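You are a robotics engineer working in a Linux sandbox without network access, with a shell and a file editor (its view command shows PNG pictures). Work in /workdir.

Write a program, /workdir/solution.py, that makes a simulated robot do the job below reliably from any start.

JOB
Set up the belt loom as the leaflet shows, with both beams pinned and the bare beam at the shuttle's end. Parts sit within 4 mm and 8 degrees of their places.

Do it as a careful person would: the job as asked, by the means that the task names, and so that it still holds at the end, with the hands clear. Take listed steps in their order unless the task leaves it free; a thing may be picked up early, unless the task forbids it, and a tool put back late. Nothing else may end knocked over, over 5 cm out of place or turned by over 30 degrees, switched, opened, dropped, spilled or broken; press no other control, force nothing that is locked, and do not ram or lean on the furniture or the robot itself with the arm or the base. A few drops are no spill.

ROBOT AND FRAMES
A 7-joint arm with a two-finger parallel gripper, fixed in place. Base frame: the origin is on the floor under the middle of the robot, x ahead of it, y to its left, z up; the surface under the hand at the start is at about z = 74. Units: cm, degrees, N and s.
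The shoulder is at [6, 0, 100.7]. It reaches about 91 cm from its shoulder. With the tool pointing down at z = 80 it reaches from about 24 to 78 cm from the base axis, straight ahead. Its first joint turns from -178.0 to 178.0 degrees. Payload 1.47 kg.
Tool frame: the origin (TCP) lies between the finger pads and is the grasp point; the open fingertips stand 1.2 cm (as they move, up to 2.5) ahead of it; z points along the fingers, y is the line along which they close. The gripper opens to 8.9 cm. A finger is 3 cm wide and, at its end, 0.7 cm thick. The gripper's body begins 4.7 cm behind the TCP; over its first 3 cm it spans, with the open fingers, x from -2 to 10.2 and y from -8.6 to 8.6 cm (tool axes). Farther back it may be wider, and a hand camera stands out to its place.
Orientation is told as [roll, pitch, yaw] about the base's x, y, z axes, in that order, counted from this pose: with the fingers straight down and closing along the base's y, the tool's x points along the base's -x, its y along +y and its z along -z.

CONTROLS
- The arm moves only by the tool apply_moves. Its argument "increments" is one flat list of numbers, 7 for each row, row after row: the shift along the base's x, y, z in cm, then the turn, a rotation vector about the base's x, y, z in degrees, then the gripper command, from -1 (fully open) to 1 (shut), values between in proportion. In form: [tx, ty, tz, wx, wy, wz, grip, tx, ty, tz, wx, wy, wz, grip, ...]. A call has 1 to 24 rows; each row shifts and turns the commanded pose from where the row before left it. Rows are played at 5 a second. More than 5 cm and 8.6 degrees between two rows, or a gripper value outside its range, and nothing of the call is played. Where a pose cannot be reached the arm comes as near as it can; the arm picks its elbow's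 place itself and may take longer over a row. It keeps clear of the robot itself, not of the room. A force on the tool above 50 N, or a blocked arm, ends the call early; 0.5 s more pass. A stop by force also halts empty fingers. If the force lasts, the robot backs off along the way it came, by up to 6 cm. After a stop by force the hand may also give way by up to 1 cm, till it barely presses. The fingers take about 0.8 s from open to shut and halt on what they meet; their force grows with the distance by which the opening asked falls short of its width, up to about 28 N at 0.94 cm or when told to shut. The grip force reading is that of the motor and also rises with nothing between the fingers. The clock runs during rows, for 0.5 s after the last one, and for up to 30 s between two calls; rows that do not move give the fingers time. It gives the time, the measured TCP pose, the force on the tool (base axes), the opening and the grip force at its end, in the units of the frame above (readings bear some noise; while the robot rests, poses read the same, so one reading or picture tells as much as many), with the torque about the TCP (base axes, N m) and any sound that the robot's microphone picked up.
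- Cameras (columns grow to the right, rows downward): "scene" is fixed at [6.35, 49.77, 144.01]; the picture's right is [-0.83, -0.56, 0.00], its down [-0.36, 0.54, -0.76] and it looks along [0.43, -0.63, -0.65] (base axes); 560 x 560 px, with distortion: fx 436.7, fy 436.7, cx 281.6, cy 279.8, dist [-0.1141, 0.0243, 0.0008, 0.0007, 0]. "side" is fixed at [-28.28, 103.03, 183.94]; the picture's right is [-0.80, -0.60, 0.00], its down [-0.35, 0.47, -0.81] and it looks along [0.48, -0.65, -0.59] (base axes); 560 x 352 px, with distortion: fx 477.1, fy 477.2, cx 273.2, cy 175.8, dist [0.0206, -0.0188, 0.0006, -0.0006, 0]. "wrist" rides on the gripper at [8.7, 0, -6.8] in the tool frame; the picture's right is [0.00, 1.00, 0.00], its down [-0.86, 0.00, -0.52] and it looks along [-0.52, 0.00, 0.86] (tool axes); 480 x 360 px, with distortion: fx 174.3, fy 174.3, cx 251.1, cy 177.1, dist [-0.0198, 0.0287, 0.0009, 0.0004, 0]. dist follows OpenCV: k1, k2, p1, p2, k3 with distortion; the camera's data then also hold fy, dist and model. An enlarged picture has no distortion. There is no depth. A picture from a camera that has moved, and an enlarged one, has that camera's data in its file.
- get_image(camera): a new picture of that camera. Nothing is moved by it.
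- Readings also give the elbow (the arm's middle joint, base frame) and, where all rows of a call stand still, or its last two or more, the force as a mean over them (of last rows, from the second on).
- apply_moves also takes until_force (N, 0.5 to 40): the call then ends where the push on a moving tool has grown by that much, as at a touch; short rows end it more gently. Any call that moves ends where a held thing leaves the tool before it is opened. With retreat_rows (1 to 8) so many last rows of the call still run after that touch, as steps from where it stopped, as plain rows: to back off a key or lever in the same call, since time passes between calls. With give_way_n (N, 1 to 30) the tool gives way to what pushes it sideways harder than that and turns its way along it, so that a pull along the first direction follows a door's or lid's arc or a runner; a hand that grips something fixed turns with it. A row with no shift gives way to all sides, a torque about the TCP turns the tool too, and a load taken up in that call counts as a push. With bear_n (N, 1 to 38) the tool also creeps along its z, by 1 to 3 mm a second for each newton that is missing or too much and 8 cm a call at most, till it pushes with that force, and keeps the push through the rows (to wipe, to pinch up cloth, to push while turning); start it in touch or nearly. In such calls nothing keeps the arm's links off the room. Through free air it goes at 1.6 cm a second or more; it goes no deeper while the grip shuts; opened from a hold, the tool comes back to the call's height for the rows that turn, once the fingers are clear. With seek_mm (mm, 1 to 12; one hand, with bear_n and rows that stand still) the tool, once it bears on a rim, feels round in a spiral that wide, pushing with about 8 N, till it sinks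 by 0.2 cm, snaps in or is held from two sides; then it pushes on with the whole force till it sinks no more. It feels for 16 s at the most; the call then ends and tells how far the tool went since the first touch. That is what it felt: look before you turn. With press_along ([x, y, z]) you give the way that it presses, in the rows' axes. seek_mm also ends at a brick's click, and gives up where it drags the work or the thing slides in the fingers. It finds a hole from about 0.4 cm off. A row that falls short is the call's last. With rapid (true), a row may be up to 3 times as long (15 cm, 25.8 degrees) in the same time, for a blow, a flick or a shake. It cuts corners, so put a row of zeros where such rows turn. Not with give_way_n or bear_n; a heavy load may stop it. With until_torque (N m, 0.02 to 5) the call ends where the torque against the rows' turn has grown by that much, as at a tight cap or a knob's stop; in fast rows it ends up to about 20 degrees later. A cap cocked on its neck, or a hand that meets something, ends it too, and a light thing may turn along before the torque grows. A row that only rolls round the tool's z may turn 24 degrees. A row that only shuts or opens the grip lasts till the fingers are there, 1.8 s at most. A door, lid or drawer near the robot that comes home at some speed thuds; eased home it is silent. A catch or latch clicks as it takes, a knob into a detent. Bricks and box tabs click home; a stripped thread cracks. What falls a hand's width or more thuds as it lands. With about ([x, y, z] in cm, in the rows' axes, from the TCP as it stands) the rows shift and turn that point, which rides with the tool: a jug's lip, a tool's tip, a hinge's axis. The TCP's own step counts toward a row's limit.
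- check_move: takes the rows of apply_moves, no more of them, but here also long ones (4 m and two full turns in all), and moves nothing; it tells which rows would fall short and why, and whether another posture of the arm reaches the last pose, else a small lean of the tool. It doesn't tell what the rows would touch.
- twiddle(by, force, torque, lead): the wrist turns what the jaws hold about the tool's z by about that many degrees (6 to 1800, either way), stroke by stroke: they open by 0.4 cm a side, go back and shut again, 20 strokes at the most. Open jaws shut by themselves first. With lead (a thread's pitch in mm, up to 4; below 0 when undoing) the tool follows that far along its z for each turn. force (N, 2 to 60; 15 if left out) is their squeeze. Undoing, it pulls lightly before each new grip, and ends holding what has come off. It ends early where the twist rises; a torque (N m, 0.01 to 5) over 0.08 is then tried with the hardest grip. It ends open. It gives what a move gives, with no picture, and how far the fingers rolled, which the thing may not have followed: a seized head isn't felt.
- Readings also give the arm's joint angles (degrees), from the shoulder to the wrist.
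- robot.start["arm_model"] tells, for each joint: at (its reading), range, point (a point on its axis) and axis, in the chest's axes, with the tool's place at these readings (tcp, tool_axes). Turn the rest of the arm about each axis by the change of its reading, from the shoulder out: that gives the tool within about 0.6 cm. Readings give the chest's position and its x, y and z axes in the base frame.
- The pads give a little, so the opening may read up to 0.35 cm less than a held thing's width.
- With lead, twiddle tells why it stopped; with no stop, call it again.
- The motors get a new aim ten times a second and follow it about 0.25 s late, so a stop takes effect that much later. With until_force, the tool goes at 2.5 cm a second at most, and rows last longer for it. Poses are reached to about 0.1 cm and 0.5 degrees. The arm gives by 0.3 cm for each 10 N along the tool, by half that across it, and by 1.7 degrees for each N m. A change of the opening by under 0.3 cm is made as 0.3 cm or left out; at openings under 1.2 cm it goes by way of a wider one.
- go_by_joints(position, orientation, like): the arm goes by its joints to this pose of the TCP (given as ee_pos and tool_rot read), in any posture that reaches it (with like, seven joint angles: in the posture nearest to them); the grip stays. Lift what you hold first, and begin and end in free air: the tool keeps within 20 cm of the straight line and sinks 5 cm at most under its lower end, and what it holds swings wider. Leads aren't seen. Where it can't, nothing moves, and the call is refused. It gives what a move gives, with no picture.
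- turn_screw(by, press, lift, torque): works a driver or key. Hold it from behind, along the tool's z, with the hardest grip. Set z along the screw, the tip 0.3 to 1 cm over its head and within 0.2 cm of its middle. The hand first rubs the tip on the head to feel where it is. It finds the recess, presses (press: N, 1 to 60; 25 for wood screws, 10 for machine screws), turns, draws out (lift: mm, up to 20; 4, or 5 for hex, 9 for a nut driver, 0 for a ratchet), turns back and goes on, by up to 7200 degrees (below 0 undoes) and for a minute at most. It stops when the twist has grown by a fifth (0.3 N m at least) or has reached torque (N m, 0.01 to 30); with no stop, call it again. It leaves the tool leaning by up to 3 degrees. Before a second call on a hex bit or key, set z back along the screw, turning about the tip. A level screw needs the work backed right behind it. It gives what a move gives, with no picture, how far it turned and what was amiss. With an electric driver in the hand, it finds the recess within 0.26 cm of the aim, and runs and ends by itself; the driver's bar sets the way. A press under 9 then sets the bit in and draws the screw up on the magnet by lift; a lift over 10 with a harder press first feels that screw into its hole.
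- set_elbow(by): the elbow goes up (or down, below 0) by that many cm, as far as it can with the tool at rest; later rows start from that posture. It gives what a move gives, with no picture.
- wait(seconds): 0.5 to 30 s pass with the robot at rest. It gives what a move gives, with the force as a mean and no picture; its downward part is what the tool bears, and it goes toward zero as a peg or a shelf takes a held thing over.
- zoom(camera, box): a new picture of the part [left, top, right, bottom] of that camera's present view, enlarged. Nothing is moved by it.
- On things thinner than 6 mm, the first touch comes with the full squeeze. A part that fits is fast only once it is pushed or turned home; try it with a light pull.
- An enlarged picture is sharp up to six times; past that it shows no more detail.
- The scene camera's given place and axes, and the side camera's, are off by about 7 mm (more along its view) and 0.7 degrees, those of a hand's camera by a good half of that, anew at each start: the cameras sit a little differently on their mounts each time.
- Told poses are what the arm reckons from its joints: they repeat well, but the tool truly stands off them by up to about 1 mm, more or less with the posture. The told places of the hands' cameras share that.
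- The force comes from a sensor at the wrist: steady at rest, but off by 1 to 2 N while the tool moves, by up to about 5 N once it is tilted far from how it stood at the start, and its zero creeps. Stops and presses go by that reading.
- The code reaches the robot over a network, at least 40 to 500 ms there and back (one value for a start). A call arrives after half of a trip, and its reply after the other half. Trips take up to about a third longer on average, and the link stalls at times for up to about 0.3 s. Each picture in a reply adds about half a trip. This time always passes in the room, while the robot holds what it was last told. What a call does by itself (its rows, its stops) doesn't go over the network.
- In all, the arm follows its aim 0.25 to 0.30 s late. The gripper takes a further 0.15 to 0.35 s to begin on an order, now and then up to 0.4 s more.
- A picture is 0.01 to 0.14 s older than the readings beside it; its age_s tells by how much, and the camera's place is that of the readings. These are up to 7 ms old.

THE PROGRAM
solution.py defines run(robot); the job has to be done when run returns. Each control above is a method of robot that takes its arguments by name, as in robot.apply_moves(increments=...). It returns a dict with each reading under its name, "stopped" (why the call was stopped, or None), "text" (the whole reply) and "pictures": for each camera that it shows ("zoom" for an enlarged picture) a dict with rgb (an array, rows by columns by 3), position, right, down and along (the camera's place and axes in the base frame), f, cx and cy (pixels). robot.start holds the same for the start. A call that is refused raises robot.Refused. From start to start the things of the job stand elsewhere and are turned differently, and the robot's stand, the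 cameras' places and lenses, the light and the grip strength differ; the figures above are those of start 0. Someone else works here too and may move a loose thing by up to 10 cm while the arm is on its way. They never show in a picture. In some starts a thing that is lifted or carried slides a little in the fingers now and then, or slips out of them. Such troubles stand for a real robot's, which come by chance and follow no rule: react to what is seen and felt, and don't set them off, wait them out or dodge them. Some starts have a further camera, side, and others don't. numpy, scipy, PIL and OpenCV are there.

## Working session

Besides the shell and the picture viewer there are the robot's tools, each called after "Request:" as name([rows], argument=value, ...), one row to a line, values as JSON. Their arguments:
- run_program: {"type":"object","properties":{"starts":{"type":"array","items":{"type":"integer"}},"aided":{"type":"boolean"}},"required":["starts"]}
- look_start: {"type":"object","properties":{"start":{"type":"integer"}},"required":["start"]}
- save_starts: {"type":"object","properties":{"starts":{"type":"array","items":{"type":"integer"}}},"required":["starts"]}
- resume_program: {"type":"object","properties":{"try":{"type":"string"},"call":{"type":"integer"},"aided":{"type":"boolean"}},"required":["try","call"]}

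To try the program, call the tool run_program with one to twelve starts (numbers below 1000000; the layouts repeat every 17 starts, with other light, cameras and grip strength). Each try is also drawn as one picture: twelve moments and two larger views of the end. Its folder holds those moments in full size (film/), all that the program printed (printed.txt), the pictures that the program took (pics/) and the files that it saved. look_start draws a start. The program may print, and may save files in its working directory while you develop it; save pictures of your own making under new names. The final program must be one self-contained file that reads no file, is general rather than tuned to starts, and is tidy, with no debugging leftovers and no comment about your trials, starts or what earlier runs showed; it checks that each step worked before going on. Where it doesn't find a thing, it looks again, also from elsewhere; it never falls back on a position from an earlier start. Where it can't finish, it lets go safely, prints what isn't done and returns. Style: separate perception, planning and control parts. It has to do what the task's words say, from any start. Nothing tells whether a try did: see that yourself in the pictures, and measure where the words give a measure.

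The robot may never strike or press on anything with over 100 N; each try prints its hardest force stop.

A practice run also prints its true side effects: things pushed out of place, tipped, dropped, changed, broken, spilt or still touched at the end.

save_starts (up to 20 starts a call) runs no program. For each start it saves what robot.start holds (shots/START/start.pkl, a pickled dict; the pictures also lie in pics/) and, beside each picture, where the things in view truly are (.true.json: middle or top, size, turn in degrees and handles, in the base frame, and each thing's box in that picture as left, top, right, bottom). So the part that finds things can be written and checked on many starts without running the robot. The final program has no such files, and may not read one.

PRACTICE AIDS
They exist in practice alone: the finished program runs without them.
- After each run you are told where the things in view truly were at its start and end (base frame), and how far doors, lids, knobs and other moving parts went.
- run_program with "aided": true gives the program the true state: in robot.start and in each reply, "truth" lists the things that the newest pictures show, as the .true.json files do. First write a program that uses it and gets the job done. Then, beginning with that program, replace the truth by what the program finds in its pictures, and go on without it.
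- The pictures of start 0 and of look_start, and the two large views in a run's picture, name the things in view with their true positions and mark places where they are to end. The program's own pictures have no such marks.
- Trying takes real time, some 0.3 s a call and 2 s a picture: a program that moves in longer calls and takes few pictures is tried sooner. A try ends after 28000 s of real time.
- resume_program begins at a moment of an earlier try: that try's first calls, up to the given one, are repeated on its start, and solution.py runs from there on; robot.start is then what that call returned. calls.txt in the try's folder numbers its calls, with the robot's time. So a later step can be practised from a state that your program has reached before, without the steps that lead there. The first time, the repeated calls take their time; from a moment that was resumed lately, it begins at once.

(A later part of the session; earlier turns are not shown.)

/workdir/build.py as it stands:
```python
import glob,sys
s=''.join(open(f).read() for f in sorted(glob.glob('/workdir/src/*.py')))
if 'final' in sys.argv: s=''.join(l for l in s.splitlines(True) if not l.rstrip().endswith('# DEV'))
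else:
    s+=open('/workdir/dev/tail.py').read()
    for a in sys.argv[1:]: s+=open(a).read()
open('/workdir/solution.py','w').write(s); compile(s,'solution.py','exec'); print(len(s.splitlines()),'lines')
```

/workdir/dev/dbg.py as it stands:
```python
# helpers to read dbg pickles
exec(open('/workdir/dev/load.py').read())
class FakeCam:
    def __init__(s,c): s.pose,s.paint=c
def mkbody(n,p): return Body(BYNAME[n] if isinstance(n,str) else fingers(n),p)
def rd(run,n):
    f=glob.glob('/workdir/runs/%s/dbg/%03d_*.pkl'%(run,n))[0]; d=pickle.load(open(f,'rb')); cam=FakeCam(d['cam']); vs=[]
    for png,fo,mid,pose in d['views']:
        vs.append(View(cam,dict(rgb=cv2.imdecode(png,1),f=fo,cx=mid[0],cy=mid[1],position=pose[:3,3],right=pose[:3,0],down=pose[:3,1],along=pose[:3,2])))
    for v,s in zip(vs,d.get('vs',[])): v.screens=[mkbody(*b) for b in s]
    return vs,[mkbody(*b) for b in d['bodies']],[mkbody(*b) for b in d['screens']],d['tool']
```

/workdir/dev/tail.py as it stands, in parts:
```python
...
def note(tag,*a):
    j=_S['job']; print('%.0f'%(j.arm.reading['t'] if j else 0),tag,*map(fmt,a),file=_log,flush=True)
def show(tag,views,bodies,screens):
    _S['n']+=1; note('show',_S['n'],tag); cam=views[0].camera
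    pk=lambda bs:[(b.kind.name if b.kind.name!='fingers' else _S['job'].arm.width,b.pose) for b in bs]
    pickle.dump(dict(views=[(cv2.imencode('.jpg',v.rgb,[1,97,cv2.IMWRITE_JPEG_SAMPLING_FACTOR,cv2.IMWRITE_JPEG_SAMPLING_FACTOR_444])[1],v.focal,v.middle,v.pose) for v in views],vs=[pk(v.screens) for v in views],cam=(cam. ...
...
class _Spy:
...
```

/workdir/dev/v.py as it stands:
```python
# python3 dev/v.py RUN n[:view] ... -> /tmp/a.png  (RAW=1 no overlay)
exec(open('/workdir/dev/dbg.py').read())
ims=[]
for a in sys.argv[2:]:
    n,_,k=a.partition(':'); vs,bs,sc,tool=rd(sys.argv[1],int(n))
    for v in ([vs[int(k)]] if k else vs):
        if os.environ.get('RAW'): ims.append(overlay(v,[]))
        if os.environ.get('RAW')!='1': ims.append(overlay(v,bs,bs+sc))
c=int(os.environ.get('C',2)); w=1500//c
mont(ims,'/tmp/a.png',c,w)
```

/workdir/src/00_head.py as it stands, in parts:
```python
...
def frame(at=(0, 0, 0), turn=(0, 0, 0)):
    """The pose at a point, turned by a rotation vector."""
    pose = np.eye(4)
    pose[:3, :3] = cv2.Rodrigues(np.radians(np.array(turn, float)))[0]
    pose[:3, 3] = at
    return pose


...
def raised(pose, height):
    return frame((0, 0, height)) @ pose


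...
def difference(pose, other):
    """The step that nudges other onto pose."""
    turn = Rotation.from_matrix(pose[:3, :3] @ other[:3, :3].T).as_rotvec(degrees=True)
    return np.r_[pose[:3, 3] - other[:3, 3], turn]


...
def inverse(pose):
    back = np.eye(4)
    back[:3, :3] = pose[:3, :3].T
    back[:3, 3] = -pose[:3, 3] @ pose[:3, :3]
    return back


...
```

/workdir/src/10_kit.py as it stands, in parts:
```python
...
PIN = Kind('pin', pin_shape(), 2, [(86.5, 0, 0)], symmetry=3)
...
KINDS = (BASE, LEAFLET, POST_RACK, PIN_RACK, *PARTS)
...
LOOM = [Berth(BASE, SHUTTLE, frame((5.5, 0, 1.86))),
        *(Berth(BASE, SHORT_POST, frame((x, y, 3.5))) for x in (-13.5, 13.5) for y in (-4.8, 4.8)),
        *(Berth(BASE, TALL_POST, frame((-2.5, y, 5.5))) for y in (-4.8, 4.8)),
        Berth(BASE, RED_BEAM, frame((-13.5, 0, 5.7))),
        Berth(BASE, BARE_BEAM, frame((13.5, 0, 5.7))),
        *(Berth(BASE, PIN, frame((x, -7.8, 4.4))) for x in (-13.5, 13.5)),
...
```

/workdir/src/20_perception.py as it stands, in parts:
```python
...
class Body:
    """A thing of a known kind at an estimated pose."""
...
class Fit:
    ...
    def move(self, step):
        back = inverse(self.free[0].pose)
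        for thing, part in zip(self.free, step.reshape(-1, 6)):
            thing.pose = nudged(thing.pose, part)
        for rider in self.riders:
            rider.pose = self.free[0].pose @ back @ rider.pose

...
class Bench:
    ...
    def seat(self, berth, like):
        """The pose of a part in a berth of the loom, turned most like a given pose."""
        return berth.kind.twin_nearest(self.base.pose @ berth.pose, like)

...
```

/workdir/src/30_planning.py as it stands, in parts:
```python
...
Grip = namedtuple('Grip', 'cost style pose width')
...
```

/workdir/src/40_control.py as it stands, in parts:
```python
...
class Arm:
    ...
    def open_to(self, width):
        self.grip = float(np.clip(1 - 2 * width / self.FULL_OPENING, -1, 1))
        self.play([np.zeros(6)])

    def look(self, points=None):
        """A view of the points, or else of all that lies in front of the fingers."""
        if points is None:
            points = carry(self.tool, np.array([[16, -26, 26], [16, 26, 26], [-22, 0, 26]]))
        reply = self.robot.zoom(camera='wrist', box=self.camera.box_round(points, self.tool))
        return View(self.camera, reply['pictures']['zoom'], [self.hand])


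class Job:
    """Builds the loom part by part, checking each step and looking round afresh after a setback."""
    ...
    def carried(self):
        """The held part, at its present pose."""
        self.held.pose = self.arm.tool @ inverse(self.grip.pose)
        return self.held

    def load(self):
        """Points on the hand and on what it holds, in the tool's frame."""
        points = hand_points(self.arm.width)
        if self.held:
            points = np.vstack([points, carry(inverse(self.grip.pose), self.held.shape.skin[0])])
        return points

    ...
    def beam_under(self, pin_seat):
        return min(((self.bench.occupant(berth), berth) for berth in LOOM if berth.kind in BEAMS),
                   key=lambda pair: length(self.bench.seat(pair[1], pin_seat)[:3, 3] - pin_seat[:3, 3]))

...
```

```bash
cd /workdir && head -3 runs/017_start59/calls.txt | cut -c1-200; grep -a " 9\(0[6-9]\|1[0-9]\|20\)\.[0-9]* s\|t *=\? *9\(0[6-9]\|1[0-9]\)" runs/017_start59/calls.txt | cut -c1-250; ls runs/017_start59 runs/017_start59/film; RAW=1 C=3 python3 dev/v.py 017_start59 76:0 77:0 78:0
```

```text
1 0.9 s apply_moves
2 1.8 s apply_moves
3 4.5 s go_by_joints
588 906.5 s apply_moves
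589 908.2 s apply_moves
590 908.4 s zoom
591 911.9 s apply_moves
592 916.8 s apply_moves
593 918.3 s apply_moves
594 920.0 s apply_moves
595 920.2 s zoom
596 920.5 s zoom
runs/017_start59:
calls.txt
dbg
film
film.png
log.txt
pics
printed.txt
solution.py

runs/017_start59/film:
00_0s.png
01_62s.png
02_111s.png
03_158s.png
04_262s.png
05_364s.png
06_571s.png
07_797s.png
08_982s.png
09_1160s.png
10_1430s.png
11_1601s.png
```

View /tmp/a.png

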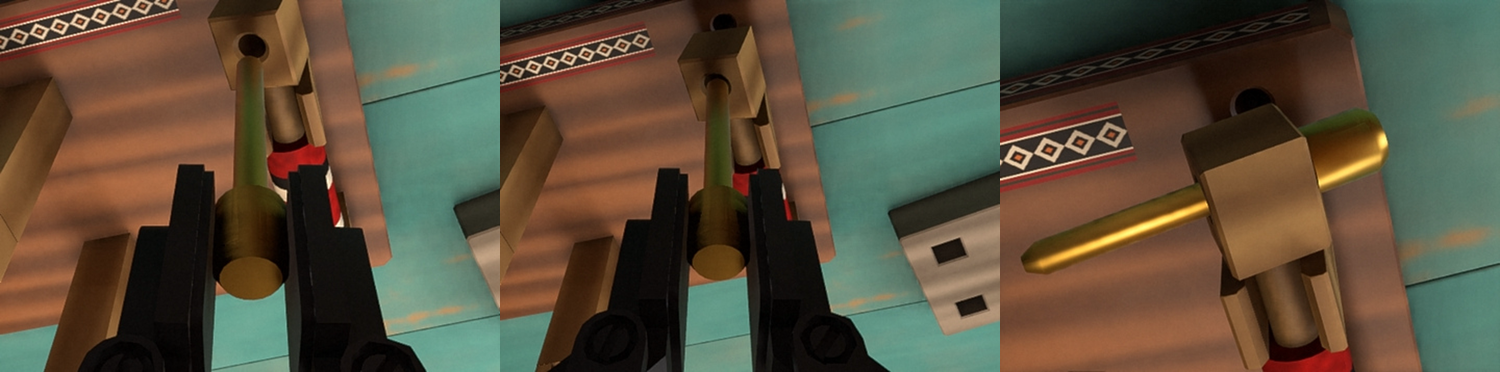

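```bash
cd /workdir && cat dev/x2.py | head -30; cat mont.py; ls runs/017_start59/pics | head -5
```

```text
LOOM[:]=LOOM[1:2]
_ins=Job.insert
def ins(self,plan,entering):
    arm=self.arm; entry=1.5
    for d,bear,mm in [((0.07,0),6,2),((.15,0),6,2),((-.12,0.1),6,2),((0,-.2),6,3),((.3,.1),6,4),((-.3,-.2),8,4),((0.15,0.15),4,2),((0.1,-0.1),3,2)]:
        arm.move(raised(entering,entry+.8),.7); entering,seated=self.sight(plan)
        e=entering@frame((*d,0)); arm.settle(raised(e,entry+.25),.05); note('EXP',d,bear,mm)
        g=arm.move(raised(e,entry-.6),.12,until_force=4); R=entering[:3,:3].T
        note('X touch',g,R@difference(arm.tool,entering)[:3],R@arm.reading['force'])
        if arm.tool[2,3]-seated[2,3]>1.1:
            arm.play([np.zeros(6)]*2,bear_n=bear,seek_mm=mm)
            note('X seek',R@difference(arm.tool,entering)[:3],R@arm.reading['force'],arm.reading['stopped'],[l for l in arm.reading['text'].splitlines() if ':' not in l[:18]])
        arm.move(raised(arm.tool,1.5),.3)
    _ins(self,plan,entering)
Job.insert=ins
import sys
from PIL import Image, ImageDraw
def mont(files, out, cols=2, size=None, label=False):
    ims=[Image.open(f).convert('RGB') if isinstance(f,str) else f for f in files]
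    if size: ims=[i.resize((size,int(size*i.height/i.width)),Image.LANCZOS) for i in ims]
    w=max(i.width for i in ims); h=max(i.height for i in ims)
    rows=(len(ims)+cols-1)//cols
    M=Image.new('RGB',(w*cols,h*rows))
    for k,i in enumerate(ims):
        if label and isinstance(files[k],str):
            ImageDraw.Draw(i).text((3,3),files[k][-32:],fill=(255,255,0))
        M.paste(i,((k%cols)*w,(k//cols)*h))
    M.save(out)
if __name__=='__main__':
    out=sys.argv[1]; cols=int(sys.argv[2]); size=int(sys.argv[3]) or None
    mont(sys.argv[4:],out,cols,size,True)
000_scene.json
000_scene.png
000_side.json
000_side.png
000_wrist.json
```

```bash
cd /workdir && cat > dev/resume.py <<'E'
# restore(robot, RUN, n): a Job rebuilt from a dbg pickle, for resume_program
import glob
class _Res(_Spy):
    def __init__(s,r,st): _Spy.__init__(s,r); s.start=st
def restore(robot,run,n,width=None):
    d=pickle.load(open(glob.glob('/workdir/runs/%s/dbg/%03d_*.pkl'%(run,n))[0],'rb'))
    st=pickle.load(open('/workdir/shots/%d/start.pkl'%(int(run.split('start')[1])%17),'rb'))
    st.update(robot.wait(seconds=.5)); st['pictures']=robot.get_image(camera='wrist')['pictures']
    job=Job(_Res(robot,st)); job.arm.camera.pose,job.arm.camera.paint=d['cam']; job.calibrated=True
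    by={k.name:k for k in KINDS}; job.bench.bodies=[Body(by[a],p) for a,p in d['bodies']]
    if width:
        job.held=job.bench.bodies.pop(); job.grip=Grip(0,None,inverse(job.held.pose)@d['tool'],width); job.arm.grip=1.
    return job
E
cat > dev/x3.py <<'E'
def run(robot):
    job=restore(robot,'017_start59',76,1.6); arm=job.arm
    berth=[b for b in LOOM if b.kind is PIN][0]; goal=job.bench.seat(berth,job.held.pose); seated=goal@job.grip.pose
    beam,bb=job.beam_under(goal)
    for d in (1.5,2.3,3.2,4.5,6):
        g=arm.move(raised(seated,6.8-d),.2,until_force=8); v=arm.look(np.vstack([beam.corners,job.carried().corners])); show('x',[v],[beam,job.carried()],[]); note('X',d,g,difference(arm.tool,seated)[:3],arm.reading['force'])
E
python3 build.py dev/resume.py dev/x3.py
```

```text
1974 lines
```

Request:
resume_program(try="017_start59", call=590, aided=true)

```text
start 59: the program ran to its end; ended at 921 s after 12 calls; force stops 0; side effects: loom pin is still touched; picture: runs/018_start59/film.png
truly, at the start (base frame, cm): loom base middle [36.5, -5.6, 75.3], turned -92.0 degrees; short post middle [61.6, 14.0, 77.8], turned 153.0 degrees; short post middle [55.1, -0.6, 77.8], turned -64.0 degrees; short post middle [50.4, 2.4, 77.8], turned 92.0 degrees; short post middle [61.7, 30.6, 77.8], turned -9.0 degrees; tall post middle [52.6, 24.3, 80.8], turned -79.0 degrees; tall post middle [53.8, 18.4, 80.8], turned -79.0 degrees; red warp beam middle [49.6, -26.2, 75.2], turned -84.0 degrees; bare beam middle [50.4, -33.6, 75.2], turned -90.0 degrees; heddle rod middle [42.8, -44.4, 77.9], turned -107.0 degrees; brass pin middle [38.8, -47.3, 78.9], turned -107.0 degrees; brass pin middle [44.5, -49.1, 78.9], turned -107.0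 degrees; weaving shuttle middle [35.5, 22.7, 75.2], turned -59.0 degrees; pin rack middle [42.4, -45.8, 75.8], turned -107.0 degrees
truly, at the end (base frame, cm): loom base middle [36.6, -5.6, 75.3], turned -92.0 degrees; short post middle [31.2, -19.0, 78.8], turned 88.0 degrees; short post middle [41.9, 7.7, 78.8], turned -92.0 degrees; short post middle [32.3, 8.0, 78.8], turned 88.0 degrees; short post middle [40.9, -19.3, 78.8], turned -92.0 degrees; tall post middle [31.9, -2.9, 80.8], turned -92.0 degrees; tall post middle [41.4, -3.3, 80.8], turned 88.0 degrees; red warp beam middle [37.1, 7.9, 81.0], turned -92.0 degrees; bare beam middle [36.1, -19.1, 81.0], turned 88.0 degrees; heddle rod middle [42.8, -44.4, 78.0], turned -107.0 degrees; brass pin middle [29.3, 8.2, 80.6], turned 42.0 degrees; brass pin middle [44.6, -49.1, 78.9], turned -90.0 degrees; weaving shuttle middle [36.4, -11.2, 77.2], turned -92.0 degrees; post rack middle [49.7, 23.7, 75.3], turned -79.0 degrees
```

```bash
cd /workdir && grep -a " X \|held\|truth red" runs/018_start59/log.txt; RAW=1 C=3 python3 dev/v.py 018_start59 1 2 3 4 5
```

```text
912 truth-held (-0.02 -0.03 -0.10) 0
912 X 1.50 True (-0.03 -0.01 5.29) (0.00 0.10 -0.50)
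914 truth-held (-0.01 -0.03 -0.06) 0
914 X 2.30 True (0.02 0.01 4.43) (0.00 -0.10 -0.30)
916 truth-held (-0.08 -0.07 -0.06) 0
916 X 3.20 True (0.04 0.04 3.63) (-0.10 -0.20 -0.60)
918 truth-held (-0.08 -0.05 -0.03) 0
918 X 4.50 True (-0.07 -0.08 2.26) (0.00 0.30 -0.70)
921 truth-held (0.01 -0.04 -0.08) 0
921 X 6 True (0.04 0.01 0.81) (0.10 0.10 -0.20)
```

View /tmp/a.png

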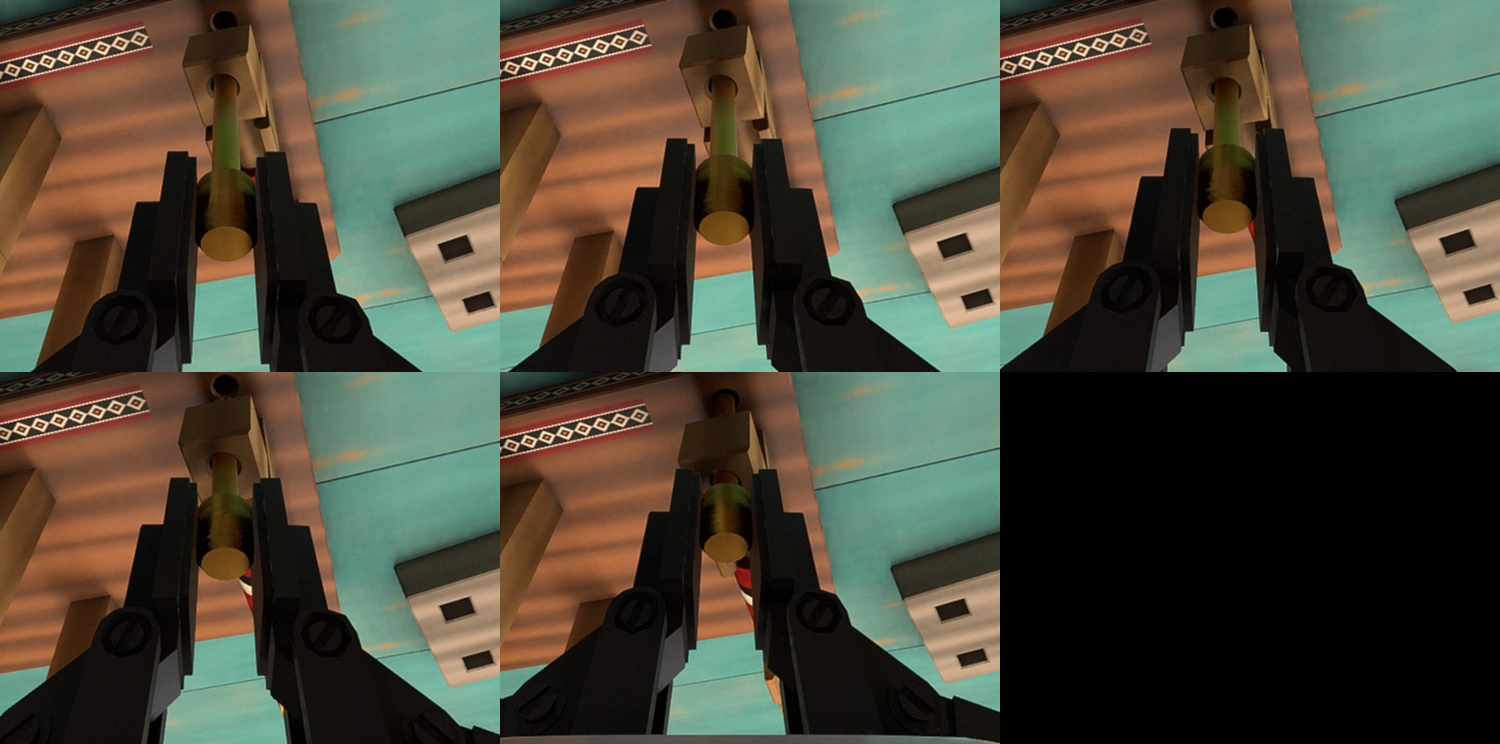

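```bash
cd /workdir && cat > dev/x3.py <<'E'
def run(robot):
    job=restore(robot,'017_start59',76,1.6); arm=job.arm
    berth=[b for b in LOOM if b.kind is PIN][0]; goal=job.bench.seat(berth,job.held.pose); seated=goal@job.grip.pose
    beam,bb=job.beam_under(goal); P=np.vstack([beam.corners,job.carried().corners])
    def look():
        v=arm.look(P); show('x',[v],[beam],[]); note('X',arm.width,difference(arm.tool,seated)[:3],arm.reading['force'],[(t['name'],t['centre'],t['tilt']) for t in robot.get_image(camera='scene')['truth'] if 'pin' in t['name'] or 'red' in t['name']])
    look(); arm.open_to(3.6); look(); arm.move(raised(arm.tool,7),1.5); look()
E
python3 build.py dev/resume.py dev/x3.py
```

```text
1975 lines
```

Request:
resume_program(try="017_start59", call=592, aided=true)

```text
start 59: the program ran to its end; ended at 923 s after 10 calls; force stops 0; side effects: none; picture: runs/019_start59/film.png
truly, at the start (base frame, cm): loom base middle [36.5, -5.6, 75.3], turned -92.0 degrees; short post middle [61.6, 14.0, 77.8], turned 153.0 degrees; short post middle [55.1, -0.6, 77.8], turned -64.0 degrees; short post middle [50.4, 2.4, 77.8], turned 92.0 degrees; short post middle [61.7, 30.6, 77.8], turned -9.0 degrees; tall post middle [52.6, 24.3, 80.8], turned -79.0 degrees; tall post middle [53.8, 18.4, 80.8], turned -79.0 degrees; red warp beam middle [49.6, -26.2, 75.2], turned -84.0 degrees; bare beam middle [50.4, -33.6, 75.2], turned -90.0 degrees; heddle rod middle [42.8, -44.4, 77.9], turned -107.0 degrees; brass pin middle [38.8, -47.3, 78.9], turned -107.0 degrees; brass pin middle [44.5, -49.1, 78.9], turned -107.0 degrees; weaving shuttle middle [35.5, 22.7, 75.2], turned -59.0 degrees; pin rack middle [42.4, -45.8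, 75.8], turned -107.0 degrees
truly, at the end (base frame, cm): loom base middle [36.6, -5.6, 75.3], turned -92.0 degrees; short post middle [31.2, -19.0, 78.8], turned 88.0 degrees; short post middle [41.9, 7.7, 78.8], turned -92.0 degrees; short post middle [32.3, 8.1, 78.8], turned 87.0 degrees; short post middle [40.9, -19.3, 78.8], turned -92.0 degrees; tall post middle [31.9, -2.9, 80.8], turned -92.0 degrees; tall post middle [41.4, -3.3, 80.8], turned 88.0 degrees; red warp beam middle [37.2, 7.9, 81.0], turned -92.0 degrees; bare beam middle [36.1, -19.1, 81.0], turned 88.0 degrees; heddle rod middle [42.8, -44.4, 78.0], turned -107.0 degrees; brass pin middle [29.4, 8.1, 79.7], turned 36.0 degrees; brass pin middle [44.6, -49.1, 78.9], turned -90.0 degrees; weaving shuttle middle [36.4, -11.2, 77.2], turned -92.0 degrees; post rack middle [49.7, 23.7, 75.3], turned -79.0 degrees
```

```bash
cd /workdir; grep -a " X \|held\|truth red" runs/019_start59/log.txt; RAW=1 C=3 python3 dev/v.py 019_start59 1 2 3
```

```text
918 truth-held (-0.02 -0.01 -0.04) 0
918 X 1.60 (-0.01 -0.09 0.25) (0.10 0.30 -0.20) ((red warp beam (37.10 7.90 81.00) 2) (brass pin (29.30 8.10 80.00) 0) (brass pin (44.60 -49.10 78.90) 3))
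920 truth-held (-0.11 0.03 0.27) 1
920 X 3.50 (-0.01 -0.09 0.26) (-0.10 0.20 0.30) ((red warp beam (37.20 7.90 81.00) 1) (brass pin (29.40 8.10 79.70) 1) (brass pin (44.60 -49.10 78.90) 3))
923 X 3.50 (-0.08 -0.08 7.26) (0.20 0.20 0.10) ((red warp beam (37.20 7.90 81.00) 1) (brass pin (29.40 8.10 79.70) 1) (brass pin (44.60 -49.10 78.90) 3))
```

View /tmp/a.png

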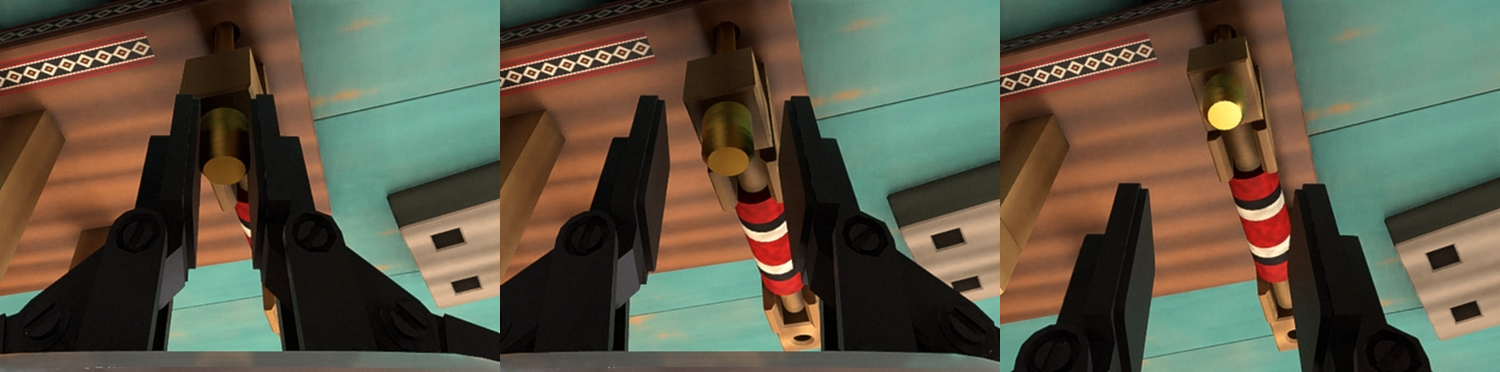

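```bash
cd /workdir && sed -i "s/    look(); arm.open_to(3.6).*/    note('X',robot.start['width'],robot.start['grip_force'],robot.start['text'][:600]); look()/" dev/x3.py; python3 build.py dev/resume.py dev/x3.py
```

```text
1975 lines
```

Request:
resume_program(try="017_start59", call=593, aided=true)

```text
start 59: the program ran to its end; ended at 920 s after 4 calls; force stops 0; side effects: loom pin is still touched; picture: runs/020_start59/film.png
truly, at the start (base frame, cm): loom base middle [36.5, -5.6, 75.3], turned -92.0 degrees; short post middle [61.6, 14.0, 77.8], turned 153.0 degrees; short post middle [55.1, -0.6, 77.8], turned -64.0 degrees; short post middle [50.4, 2.4, 77.8], turned 92.0 degrees; short post middle [61.7, 30.6, 77.8], turned -9.0 degrees; tall post middle [52.6, 24.3, 80.8], turned -79.0 degrees; tall post middle [53.8, 18.4, 80.8], turned -79.0 degrees; red warp beam middle [49.6, -26.2, 75.2], turned -84.0 degrees; bare beam middle [50.4, -33.6, 75.2], turned -90.0 degrees; heddle rod middle [42.8, -44.4, 77.9], turned -107.0 degrees; brass pin middle [38.8, -47.3, 78.9], turned -107.0 degrees; brass pin middle [44.5, -49.1, 78.9], turned -107.0 degrees; weaving shuttle middle [35.5, 22.7, 75.2], turned -59.0 degrees; pin rack middle [42.4, -45.8, 75.8], turned -107.0 degrees
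truly, at the end (base frame, cm): loom base middle [36.6, -5.6, 75.3], turned -92.0 degrees; short post middle [31.2, -19.0, 78.8], turned 88.0 degrees; short post middle [41.9, 7.7, 78.8], turned -92.0 degrees; short post middle [32.3, 8.0, 78.8], turned 88.0 degrees; short post middle [40.9, -19.3, 78.8], turned -92.0 degrees; tall post middle [31.9, -2.9, 80.8], turned -92.0 degrees; tall post middle [41.4, -3.3, 80.8], turned 88.0 degrees; red warp beam middle [37.1, 7.9, 81.0], turned -92.0 degrees; bare beam middle [36.1, -19.1, 81.0], turned 88.0 degrees; heddle rod middle [42.8, -44.4, 78.0], turned -107.0 degrees; brass pin middle [29.3, 8.1, 80.8], turned 51.0 degrees; brass pin middle [44.6, -49.1, 78.9], turned -90.0 degrees; weaving shuttle middle [36.4, -11.2, 77.2], turned -92.0 degrees; post rack middle [49.7, 23.7, 75.3], turned -79.0 degrees
```

```bash
cd /workdir; grep -av "truth [a-z]" runs/020_start59/log.txt
```

```text
920 X 3.55 0.10 t: 918.3
ee_pos: [29.31, 8.09, 85.1]
tool_rot: [-0.2, -0.5, -17.2]
force: [-0.1, 0.2, 0.2]
mean force: [-0.03, 0.2, 0.13]
torque: [-0.03, 0.0, 0.0]
width: 3.55
grip_force: 0.1
joint angles: [20.5, -37.1, -1.2, 169.7, -1.7, 47.1, -142.2]
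elbow: [-6.6, -4.8, 127.21]
joints allow a turn about the tool's z of: [180.0, -80.0]
chest position: [0.0, -0.0, 100.71]
chest axes: [[1.0, 0.0, 0.0], [0.0, 1.0, 0.0], [0.0, 0.0, 1.0]]
920 truth-held (-0.02 -0.02 -0.83) 16
920 show 1 x
920 X 3.50 (-0.00 -0.09 0.26) (-0.10 0.20 0.10) ((red warp beam (37.10 7.90 81.00) 15) (brass pin (29.30 8.10 80.80) 16) (brass pin (44.60 -49.10 78.90) 3))
```

```bash
cd /workdir && cat > dev/x3.py <<'E'
def run(robot):
    job=restore(robot,'017_start59',76,1.6); arm=job.arm
    berth=[b for b in LOOM if b.kind is PIN][0]; goal=job.bench.seat(berth,job.held.pose); seated=goal@job.grip.pose
    def pin(): return [(t['centre'],t['tilt']) for t in arm.reading['truth'] if 'brass' in t['name'] and t['centre'][1]>-10][0]
    rg=np.random.default_rng(1)
    for i in range(90):
        if i:
            arm.open_to(0); h=rg.uniform(0,.45); arm.move(raised(seated,h+.6),.3); arm.move(frame((*rg.uniform(-.08,.08,2),h))@seated,.25,until_force=6)
        a=pin(); f=arm.reading['force']; arm.open_to(3.6); b=pin(); note('X',i,difference(arm.tool,seated)[:3],f,a,b)
        if b[0][2]>80.3: break
E
python3 build.py dev/resume.py dev/x3.py
```

```text
1978 lines
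```

Request:
resume_program(try="017_start59", call=592, aided=true)

```text
start 59: the program ran to its end; ended at 1403 s after 359 calls; force stops 0; side effects: none; picture: runs/021_start59/film.png
truly, at the start (base frame, cm): loom base middle [36.5, -5.6, 75.3], turned -92.0 degrees; short post middle [61.6, 14.0, 77.8], turned 153.0 degrees; short post middle [55.1, -0.6, 77.8], turned -64.0 degrees; short post middle [50.4, 2.4, 77.8], turned 92.0 degrees; short post middle [61.7, 30.6, 77.8], turned -9.0 degrees; tall post middle [52.6, 24.3, 80.8], turned -79.0 degrees; tall post middle [53.8, 18.4, 80.8], turned -79.0 degrees; red warp beam middle [49.6, -26.2, 75.2], turned -84.0 degrees; bare beam middle [50.4, -33.6, 75.2], turned -90.0 degrees; heddle rod middle [42.8, -44.4, 77.9], turned -107.0 degrees; brass pin middle [38.8, -47.3, 78.9], turned -107.0 degrees; brass pin middle [44.5, -49.1, 78.9], turned -107.0 degrees; weaving shuttle middle [35.5, 22.7, 75.2], turned -59.0 degrees; pin rack middle [42.4, -45.8, 75.8], turned -107.0 degrees
truly, at the end (base frame, cm): loom base middle [36.4, -5.7, 75.3], turned -92.0 degrees; short post middle [31.2, -19.1, 78.8], turned 89.0 degrees; short post middle [41.6, 7.7, 78.8], turned -91.0 degrees; short post middle [31.9, 8.0, 78.8], turned 88.0 degrees; short post middle [40.9, -19.3, 78.8], turned -91.0 degrees; tall post middle [31.7, -3.1, 80.8], turned -91.0 degrees; tall post middle [41.3, -3.3, 80.8], turned 89.0 degrees; red warp beam middle [36.8, 7.8, 81.0], turned 88.0 degrees; bare beam middle [36.1, -19.2, 81.0], turned 89.0 degrees; heddle rod middle [42.8, -44.4, 78.0], turned -107.0 degrees; brass pin middle [29.1, 11.1, 77.5], turned -39.0 degrees; brass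 pin middle [44.6, -49.1, 78.9], turned -90.0 degrees; weaving shuttle middle [36.3, -11.2, 77.2], turned -91.0 degrees; post rack middle [49.7, 23.7, 75.3], turned -79.0 degrees
```

```bash
cd /workdir; grep -ac " X " runs/021_start59/log.txt; grep -av "truth [a-z]" runs/021_start59/log.txt | tail -8
```

```text
90
1375 X 84 (0.07 -0.05 0.42) (0.00 0.10 -0.10) ((29.10 8.10 79.70) 2) ((29.10 8.10 79.70) 2)
1381 X 85 (-0.01 -0.04 0.19) (-0.60 -0.20 3.30) ((29.10 8.20 79.70) 1) ((28.60 7.80 80.20) 36)
1386 X 86 (-0.18 -0.07 0.11) (0.10 1.20 3.20) ((29.20 10.80 78.10) 137) ((29.20 11.40 77.70) 141)
1389 stopped in row 2: the held thing left the tool; the commande (-0.10 0.20 0.20) [29.26 8.07 85.44|-179.9 0.3 163.0]
1390 stopped in row 3: the force on the tool changed by as much a (0.10 0.10 0.90) [29.31 8.10 85.09|-179.9 0.3 163.0]
1392 X 87 (-0.01 -0.07 0.25) (0.10 0.10 0.90) ((29.20 11.20 77.50) 137) ((29.10 11.10 77.50) 137)
1398 X 88 (-0.03 0.02 0.46) (0.00 -0.10 0.10) ((29.10 11.10 77.50) 137) ((29.10 11.10 77.50) 137)
1403 X 89 (-0.13 -0.03 0.38) (0.00 -0.10 0.10) ((29.10 11.10 77.50) 137) ((29.10 11.10 77.50) 137)
```

```bash
cd /workdir && grep -a " X " runs/021_start59/log.txt | tr -d '()' | awk '{printf "%s:%s,%s,%.1f>%.1f ",$3,$6,$9,$12-79.7,$16-79.7} END{print ""}'; grep -a "X 8[345]\|^137[5-9]\|^138[01]" runs/021_start59/log.txt; grep -a -A1 "truth brass" runs/0{09,11,17}_*/log.txt | grep -a "truth brass.* \(79\.[5-9]\|8[01]\.\)" | awk '{printf "%s/%s ",$7,$9}'
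```

```text
0:0.25,-0.20,0.3>0.0 1:0.20,2.40,0.0>0.0 2:0.47,-0.30,0.2>0.0 3:0.33,3.00,0.0>0.0 4:0.23,1.70,0.0>0.0 5:0.18,2.20,0.0>0.0 6:0.16,1.90,-0.1>0.0 7:0.11,2.10,-0.1>0.0 8:0.18,-0.30,0.0>0.0 9:0.40,-0.20,0.2>0.0 10:0.37,1.60,0.0>0.0 11:0.17,0.20,0.0>0.0 12:0.36,-0.40,0.1>0.0 13:0.38,1.30,0.0>0.0 14:0.41,1.20,0.0>0.0 15:0.28,2.30,0.0>0.0 16:0.18,1.10,0.0>0.0 17:0.27,0.30,0.0>0.0 18:0.78,2.30,0.0>0.0 19:0.79,1.70,0.0>0.0 20:0.81,0.90,0.0>0.0 21:0.61,2.70,-0.1>0.0 22:0.61,0.90,0.0>0.0 23:0.63,1.50,0.0>0.0 24:0.47,2.60,0.0>0.0 25:0.40,2.30,0.0>0.0 26:0.42,1.50,0.0>0.0 27:0.47,-0.30,0.0>0.0 28:0.46,1.40,0.0>0.0 29:0.37,0.90,0.0>0.0 30:0.38,1.20,0.0>0.0 31:0.41,0.30,0.0>0.0 32:0.40,1.20,0.0>0.0 33:0.42,1.10,0.0>0.0 34:0.33,2.00,0.0>0.0 35:0.38,-0.10,0.0>0.0 36:0.13,4.40,0.0>0.0 37:0.48,-0.50,0.3>0.0 38:0.49,0.90,0.0>0.0 39:0.39,3.00,0.0>0.0 40:0.40,1.10,0.0>0.0 41:0.28,2.90,0.0>0.0 42:0.16,2.70,0.0>0.0 43:0.10,4.00,0.0>0.0 44:0.11,2.30,0.0>0.0 45:0.47,-0.30,0.3>0.0 46:0.35,2.50,0.0>0.0 47:0.38,-0.30,0.0>0.0 48:0.25,3.30,-0.1>0.0 49:0.25,1.60,0.0>0.0 50:0.37,0.00,0.1>0.0 51:0.49,-0.20,0.1>0.0 52:0.48,1.70,0.0>0.0 53:0.45,0.90,0.0>0.0 54:0.48,0.90,0.0>0.0 55:0.34,3.00,0.0>0.0 56:0.35,1.30,0.0>0.0 57:0.08,4.00,0.0>0.0 58:0.20,2.40,0.0>0.0 59:0.26,0.50,0.0>0.0 60:0.28,0.90,0.0>0.0 61:0.31,-0.20,0.0>0.0 62:0.42,-0.10,0.0>0.0 63:0.43,0.50,0.0>0.0 64:0.31,2.90,0.0>0.0 65:0.33,0.40,0.0>0.0 66:0.19,2.30,0.0>0.0 67:0.12,2.90,0.0>0.0 68:0.21,2.30,0.0>0.0 69:0.38,-0.30,0.1>0.0 70:0.34,1.20,0.0>0.0 71:0.36,1.40,0.0>0.0 72:0.41,-0.30,0.1>0.0 73:0.36,1.30,0.0>0.0 74:0.33,1.90,0.0>0.0 75:0.31,1.50,0.0>0.0 76:0.31,0.30,0.0>0.0 77:0.05,3.80,0.0>0.0 78:0.29,1.90,0.0>0.0 79:0.46,-0.40,0.2>0.0 80:0.35,2.00,0.0>0.0 81:0.36,4.80,0.0>0.0 82:0.36,1.20,0.0>0.0 83:0.21,3.10,0.0>0.0 84:0.42,-0.10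,0.0>0.0 85:0.19,3.30,0.0>0.5 86:0.11,3.20,-1.6>-2.0 87:0.25,0.90,-2.2>-2.2 88:0.46,0.10,-2.2>-2.2 89:0.38,0.10,-2.2>-2.2 
1370 X 83 (-0.05 0.06 0.21) (-0.80 -2.20 3.10) ((29.00 8.20 79.70) 2) ((29.00 8.20 79.70) 2)
1375 X 84 (0.07 -0.05 0.42) (0.00 0.10 -0.10) ((29.10 8.10 79.70) 2) ((29.10 8.10 79.70) 2)
1381 X 85 (-0.01 -0.04 0.19) (-0.60 -0.20 3.30) ((29.10 8.20 79.70) 1) ((28.60 7.80 80.20) 36)
79.70)/2 79.70)/2 79.70)/2 79.70)/1 79.70)/0 79.70)/1 79.70)/0 79.70)/0 79.70)/2 79.70)/0 79.70)/2 79.70)/1 79.70)/1 79.70)/0 79.70)/2 79.70)/1 79.70)/2 79.70)/1 79.70)/1 79.70)/1 79.70)/2 79.70)/2 79.70)/1 79.70)/1 79.70)/2 79.70)/1 79.70)/2 79.70)/1 80.80)/11 79.70)/1 79.70)/2 81.20)/105 79.70)/0 
```

```bash
cd /workdir && cat > dev/x3.py <<'E'
def run(robot):
    def pin(r): return [(t['centre'],t['tilt']) for t in r['truth'] if 'brass' in t['name'] and t['centre'][1]>-10]
    r=robot.apply_moves(increments=[0]*6+[1-2*3.7/8.88]); print(r['t'],r['width'],pin(r))
E
python3 build.py dev/x3.py; grep -a -B3 -A3 "^1381" runs/021_start59/log.txt | head; grep -a " 13\(7[4-9]\|8[01]\)\." runs/021_start59/calls.txt
```

```text
1958 lines
1364 X 82 (-0.03 -0.07 0.36) (0.00 0.40 1.20) ((29.00 8.10 79.70) 2) ((29.00 8.10 79.70) 2)
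1370 X 83 (-0.05 0.06 0.21) (-0.80 -2.20 3.10) ((29.00 8.20 79.70) 2) ((29.00 8.20 79.70) 2)
1375 X 84 (0.07 -0.05 0.42) (0.00 0.10 -0.10) ((29.10 8.10 79.70) 2) ((29.10 8.10 79.70) 2)
1381 X 85 (-0.01 -0.04 0.19) (-0.60 -0.20 3.30) ((29.10 8.20 79.70) 1) ((28.60 7.80 80.20) 36)
1386 X 86 (-0.18 -0.07 0.11) (0.10 1.20 3.20) ((29.20 10.80 78.10) 137) ((29.20 11.40 77.70) 141)
1389 stopped in row 2: the held thing left the tool; the commande (-0.10 0.20 0.20) [29.26 8.07 85.44|-179.9 0.3 163.0]
1390 stopped in row 3: the force on the tool changed by as much a (0.10 0.10 0.90) [29.31 8.10 85.09|-179.9 0.3 163.0]
931 1375.2 s apply_moves
932 1377.2 s apply_moves
933 1378.2 s apply_moves
934 1379.7 s apply_moves
935 1381.0 s apply_moves
```

Request:
resume_program(try="017_start59", call=592, aided=true)

```text
start 59: the program ran to its end; ended at 918 s after 1 calls; force stops 0; side effects: loom pin is still touched; picture: runs/022_start59/film.png
truly, at the start (base frame, cm): loom base middle [36.5, -5.6, 75.3], turned -92.0 degrees; short post middle [61.6, 14.0, 77.8], turned 153.0 degrees; short post middle [55.1, -0.6, 77.8], turned -64.0 degrees; short post middle [50.4, 2.4, 77.8], turned 92.0 degrees; short post middle [61.7, 30.6, 77.8], turned -9.0 degrees; tall post middle [52.6, 24.3, 80.8], turned -79.0 degrees; tall post middle [53.8, 18.4, 80.8], turned -79.0 degrees; red warp beam middle [49.6, -26.2, 75.2], turned -84.0 degrees; bare beam middle [50.4, -33.6, 75.2], turned -90.0 degrees; heddle rod middle [42.8, -44.4, 77.9], turned -107.0 degrees; brass pin middle [38.8, -47.3, 78.9], turned -107.0 degrees; brass pin middle [44.5, -49.1, 78.9], turned -107.0 degrees; weaving shuttle middle [35.5, 22.7, 75.2], turned -59.0 degrees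; pin rack middle [42.4, -45.8, 75.8], turned -107.0 degrees
truly, at the end (base frame, cm): loom base middle [36.6, -5.6, 75.3], turned -92.0 degrees; short post middle [31.2, -19.0, 78.8], turned 88.0 degrees; short post middle [41.9, 7.7, 78.8], turned -92.0 degrees; short post middle [32.3, 8.0, 78.8], turned 88.0 degrees; short post middle [40.9, -19.3, 78.8], turned -92.0 degrees; tall post middle [31.9, -2.9, 80.8], turned -92.0 degrees; tall post middle [41.4, -3.3, 80.8], turned 88.0 degrees; red warp beam middle [37.1, 7.9, 81.0], turned -92.0 degrees; bare beam middle [36.1, -19.1, 81.0], turned 88.0 degrees; heddle rod middle [42.8, -44.4, 78.0], turned -107.0 degrees; brass pin middle [29.3, 8.2, 80.8], turned 51.0 degrees; brass pin middle [44.6, -49.1, 78.9], turned -90.0 degrees; weaving shuttle middle [36.4, -11.2, 77.2], turned -92.0 degrees; post rack middle [49.7, 23.7, 75.3], turned -79.0 degrees
918.3 3.66 [([29.3, 8.2, 80.8], 16)]
```

```bash
cd /workdir && cat > dev/x3.py <<'E'
def run(robot):
    k=int(os.getcwd().split('/')[-1][:3])-23; R=lambda w:[0]*6+[1-2*w/8.88]
    def pin(r): print(k,r['t'],r['width'],[(t['centre'],t['tilt']) for t in r['truth'] if 'brass' in t['name'] and t['centre'][1]>-10])
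    if k==0: pin(robot.apply_moves(increments=R(0)+R(3.6)))
    if k==1: pin(robot.apply_moves(increments=R(1.9))); pin(robot.apply_moves(increments=R(3.6)))
    if k==2:
        time.sleep(.1); pin(robot.apply_moves(increments=R(3.6)))
E
python3 build.py dev/x3.py
```

```text
1962 lines
```

Request:
resume_program(try="017_start59", call=592, aided=true)

```text
start 59: the program ran to its end; ended at 919 s after 1 calls; force stops 0; side effects: none; picture: runs/023_start59/film.png
truly, at the start (base frame, cm): loom base middle [36.5, -5.6, 75.3], turned -92.0 degrees; short post middle [61.6, 14.0, 77.8], turned 153.0 degrees; short post middle [55.1, -0.6, 77.8], turned -64.0 degrees; short post middle [50.4, 2.4, 77.8], turned 92.0 degrees; short post middle [61.7, 30.6, 77.8], turned -9.0 degrees; tall post middle [52.6, 24.3, 80.8], turned -79.0 degrees; tall post middle [53.8, 18.4, 80.8], turned -79.0 degrees; red warp beam middle [49.6, -26.2, 75.2], turned -84.0 degrees; bare beam middle [50.4, -33.6, 75.2], turned -90.0 degrees; heddle rod middle [42.8, -44.4, 77.9], turned -107.0 degrees; brass pin middle [38.8, -47.3, 78.9], turned -107.0 degrees; brass pin middle [44.5, -49.1, 78.9], turned -107.0 degrees; weaving shuttle middle [35.5, 22.7, 75.2], turned -59.0 degrees; pin rack middle [42.4, -45.8, 75.8], turned -107.0 degrees
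truly, at the end (base frame, cm): loom base middle [36.6, -5.6, 75.3], turned -92.0 degrees; short post middle [31.2, -19.0, 78.8], turned 88.0 degrees; short post middle [41.9, 7.7, 78.8], turned -93.0 degrees; short post middle [32.3, 8.0, 78.8], turned 88.0 degrees; short post middle [40.9, -19.3, 78.8], turned -92.0 degrees; tall post middle [31.9, -2.9, 80.8], turned -92.0 degrees; tall post middle [41.4, -3.3, 80.8], turned 88.0 degrees; red warp beam middle [37.1, 7.9, 81.0], turned -92.0 degrees; bare beam middle [36.1, -19.1, 81.0], turned 88.0 degrees; heddle rod middle [42.8, -44.4, 78.0], turned -107.0 degrees; brass pin middle [29.3, 8.2, 79.7], turned 16.0 degrees; brass pin middle [44.6, -49.1, 78.9], turned -90.0 degrees; weaving shuttle middle [36.4, -11.2, 77.2], turned -92.0 degrees; post rack middle [49.7, 23.7, 75.3], turned -79.0 degrees
0 918.5 3.55 [([29.3, 8.2, 79.7], 2)]
```

Request:
resume_program(try="017_start59", call=592, aided=true)

```text
start 59: the program ran to its end; ended at 919 s after 2 calls; force stops 0; side effects: none; picture: runs/024_start59/film.png
truly, at the start (base frame, cm): loom base middle [36.5, -5.6, 75.3], turned -92.0 degrees; short post middle [61.6, 14.0, 77.8], turned 153.0 degrees; short post middle [55.1, -0.6, 77.8], turned -64.0 degrees; short post middle [50.4, 2.4, 77.8], turned 92.0 degrees; short post middle [61.7, 30.6, 77.8], turned -9.0 degrees; tall post middle [52.6, 24.3, 80.8], turned -79.0 degrees; tall post middle [53.8, 18.4, 80.8], turned -79.0 degrees; red warp beam middle [49.6, -26.2, 75.2], turned -84.0 degrees; bare beam middle [50.4, -33.6, 75.2], turned -90.0 degrees; heddle rod middle [42.8, -44.4, 77.9], turned -107.0 degrees; brass pin middle [38.8, -47.3, 78.9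], turned -107.0 degrees; brass pin middle [44.5, -49.1, 78.9], turned -107.0 degrees; weaving shuttle middle [35.5, 22.7, 75.2], turned -59.0 degrees; pin rack middle [42.4, -45.8, 75.8], turned -107.0 degrees
truly, at the end (base frame, cm): loom base middle [36.6, -5.6, 75.3], turned -92.0 degrees; short post middle [31.2, -19.0, 78.8], turned 88.0 degrees; short post middle [41.9, 7.7, 78.8], turned -92.0 degrees; short post middle [32.3, 8.1, 78.8], turned 87.0 degrees; short post middle [40.9, -19.3, 78.8], turned -92.0 degrees; tall post middle [31.9, -2.9, 80.8], turned -92.0 degrees; tall post middle [41.4, -3.3, 80.8], turned 88.0 degrees; red warp beam middle [37.2, 7.9, 81.0], turned -92.0 degrees; bare beam middle [36.1, -19.1, 81.0], turned 88.0 degrees; heddle rod middle [42.8, -44.4, 78.0], turned -107.0 degrees; brass pin middle [29.4, 8.2, 79.7], turned 42.0 degrees; brass pin middle [44.6, -49.1, 78.9], turned -90.0 degrees; weaving shuttle middle [36.4, -11.2, 77.2], turned -92.0 degrees; post rack middle [49.7, 23.7, 75.3], turned -79.0 degrees
1 918.1 1.89 [([29.3, 8.1, 79.7], 1)]
1 919.4 3.55 [([29.4, 8.2, 79.7], 1)]
```

Request:
resume_program(try="017_start59", call=592, aided=true)

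```text
start 59: the program ran to its end; ended at 918 s after 1 calls; force stops 0; side effects: none; picture: runs/025_start59/film.png
truly, at the start (base frame, cm): loom base middle [36.5, -5.6, 75.3], turned -92.0 degrees; short post middle [61.6, 14.0, 77.8], turned 153.0 degrees; short post middle [55.1, -0.6, 77.8], turned -64.0 degrees; short post middle [50.4, 2.4, 77.8], turned 92.0 degrees; short post middle [61.7, 30.6, 77.8], turned -9.0 degrees; tall post middle [52.6, 24.3, 80.8], turned -79.0 degrees; tall post middle [53.8, 18.4, 80.8], turned -79.0 degrees; red warp beam middle [49.6, -26.2, 75.2], turned -84.0 degrees; bare beam middle [50.4, -33.6, 75.2], turned -90.0 degrees; heddle rod middle [42.8, -44.4, 77.9], turned -107.0 degrees; brass pin middle [38.8, -47.3, 78.9], turned -107.0 degrees; brass pin middle [44.5, -49.1, 78.9], turned -107.0 degrees; weaving shuttle middle [35.5, 22.7, 75.2], turned -59.0 degrees; pin rack middle [42.4, -45.8, 75.8], turned -107.0 degrees
truly, at the end (base frame, cm): loom base middle [36.6, -5.6, 75.3], turned -92.0 degrees; short post middle [31.2, -19.0, 78.8], turned 88.0 degrees; short post middle [41.9, 7.7, 78.8], turned -92.0 degrees; short post middle [32.3, 8.1, 78.8], turned 88.0 degrees; short post middle [40.9, -19.3, 78.8], turned -92.0 degrees; tall post middle [31.9, -2.9, 80.8], turned -93.0 degrees; tall post middle [41.4, -3.3, 80.8], turned 87.0 degrees; red warp beam middle [37.1, 7.9, 81.0], turned -92.0 degrees; bare beam middle [36.1, -19.1, 81.0], turned 88.0 degrees; heddle rod middle [42.8, -44.4, 78.0], turned -107.0 degrees; brass pin middle [29.3, 8.2, 79.7], turned 31.0 degrees; brass pin middle [44.6, -49.1, 78.9], turned -90.0 degrees; weaving shuttle middle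 [36.4, -11.2, 77.2], turned -92.0 degrees; post rack middle [49.7, 23.7, 75.3], turned -79.0 degrees
2 918.4 3.55 [([29.3, 8.2, 79.7], 0)]
```

```bash
cd /workdir && cat > dev/x3.py <<'E'
def run(robot):
    k=int(os.getcwd().split('/')[-1][:3])
    job=restore(robot,'017_start59',76,1.6); arm=job.arm
    berth=[b for b in LOOM if b.kind is PIN][0]; goal=job.bench.seat(berth,job.held.pose); seated=goal@job.grip.pose
    def pin(): return [(t['centre'],t['tilt']) for t in arm.reading['truth'] if 'brass' in t['name'] and t['centre'][1]>-10][0]
    rg=np.random.default_rng(k); arm.open_to(2.6)
    for i in range(200):
        s=frame((*rg.uniform(-.05,.05,2),0))@seated; arm.move(s); arm.open_to(0)
        if k%2==0: arm.move(raised(s,.25))
        else: arm.move(raised(s,-.05))
        a=pin(); f=arm.reading['force']
        arm.open_to(2.6 if k%2==0 else 1.9); b=pin(); note('X',i,difference(arm.tool,seated)[:3],f,a,b)
        if b[0][2]>80.3 or b[1]>8: break
    print(k%2,i,a,b)
E
python3 build.py dev/resume.py dev/x3.py
```

```text
1982 lines
```

Request:
resume_program(try="017_start59", call=592, aided=true)

```text
start 59: the program ran to its end; ended at 1572 s after 559 calls; force stops 0; side effects: loom pin is still touched; picture: runs/026_start59/film.png
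truly, at the start (base frame, cm): loom base middle [36.5, -5.6, 75.3], turned -92.0 degrees; short post middle [61.6, 14.0, 77.8], turned 153.0 degrees; short post middle [55.1, -0.6, 77.8], turned -64.0 degrees; short post middle [50.4, 2.4, 77.8], turned 92.0 degrees; short post middle [61.7, 30.6, 77.8], turned -9.0 degrees; tall post middle [52.6, 24.3, 80.8], turned -79.0 degrees; tall post middle [53.8, 18.4, 80.8], turned -79.0 degrees; red warp beam middle [49.6, -26.2, 75.2], turned -84.0 degrees; bare beam middle [50.4, -33.6, 75.2], turned -90.0 degrees; heddle rod middle [42.8, -44.4, 77.9], turned -107.0 degrees; brass pin middle [38.8, -47.3, 78.9], turned -107.0 degrees; brass pin middle [44.5, -49.1, 78.9], turned -107.0 degrees; weaving shuttle middle [35.5, 22.7, 75.2], turned -59.0 degrees; pin rack middle [42.4, -45.8, 75.8], turned -107.0 degrees
truly, at the end (base frame, cm): loom base middle [36.6, -5.7, 75.3], turned -92.0 degrees; short post middle [31.3, -19.0, 78.8], turned 88.0 degrees; short post middle [41.9, 7.7, 78.8], turned -91.0 degrees; short post middle [32.3, 8.0, 78.8], turned 87.0 degrees; short post middle [40.9, -19.3, 78.8], turned -92.0 degrees; tall post middle [31.9, -3.0, 80.8], turned -93.0 degrees; tall post middle [41.4, -3.3, 80.8], turned 87.0 degrees; red warp beam middle [37.1, 7.9, 81.0], turned -92.0 degrees; bare beam middle [36.1, -19.1, 81.0], turned 88.0 degrees; heddle rod middle [42.8, -44.4, 78.0], turned -107.0 degrees; brass pin middle [29.3, 8.1, 80.9], turned 113.0 degrees; brass pin middle [44.6, -49.1, 78.9], turned -90.0 degrees; weaving shuttle middle [36.4, -11.2, 77.2], turned -92.0 degrees; post rack middle [49.7, 23.7, 75.3], turned -79.0 degrees
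0 138 ([29.2, 8.2, 79.7], 1) ([29.3, 8.1, 80.9], 11)
```

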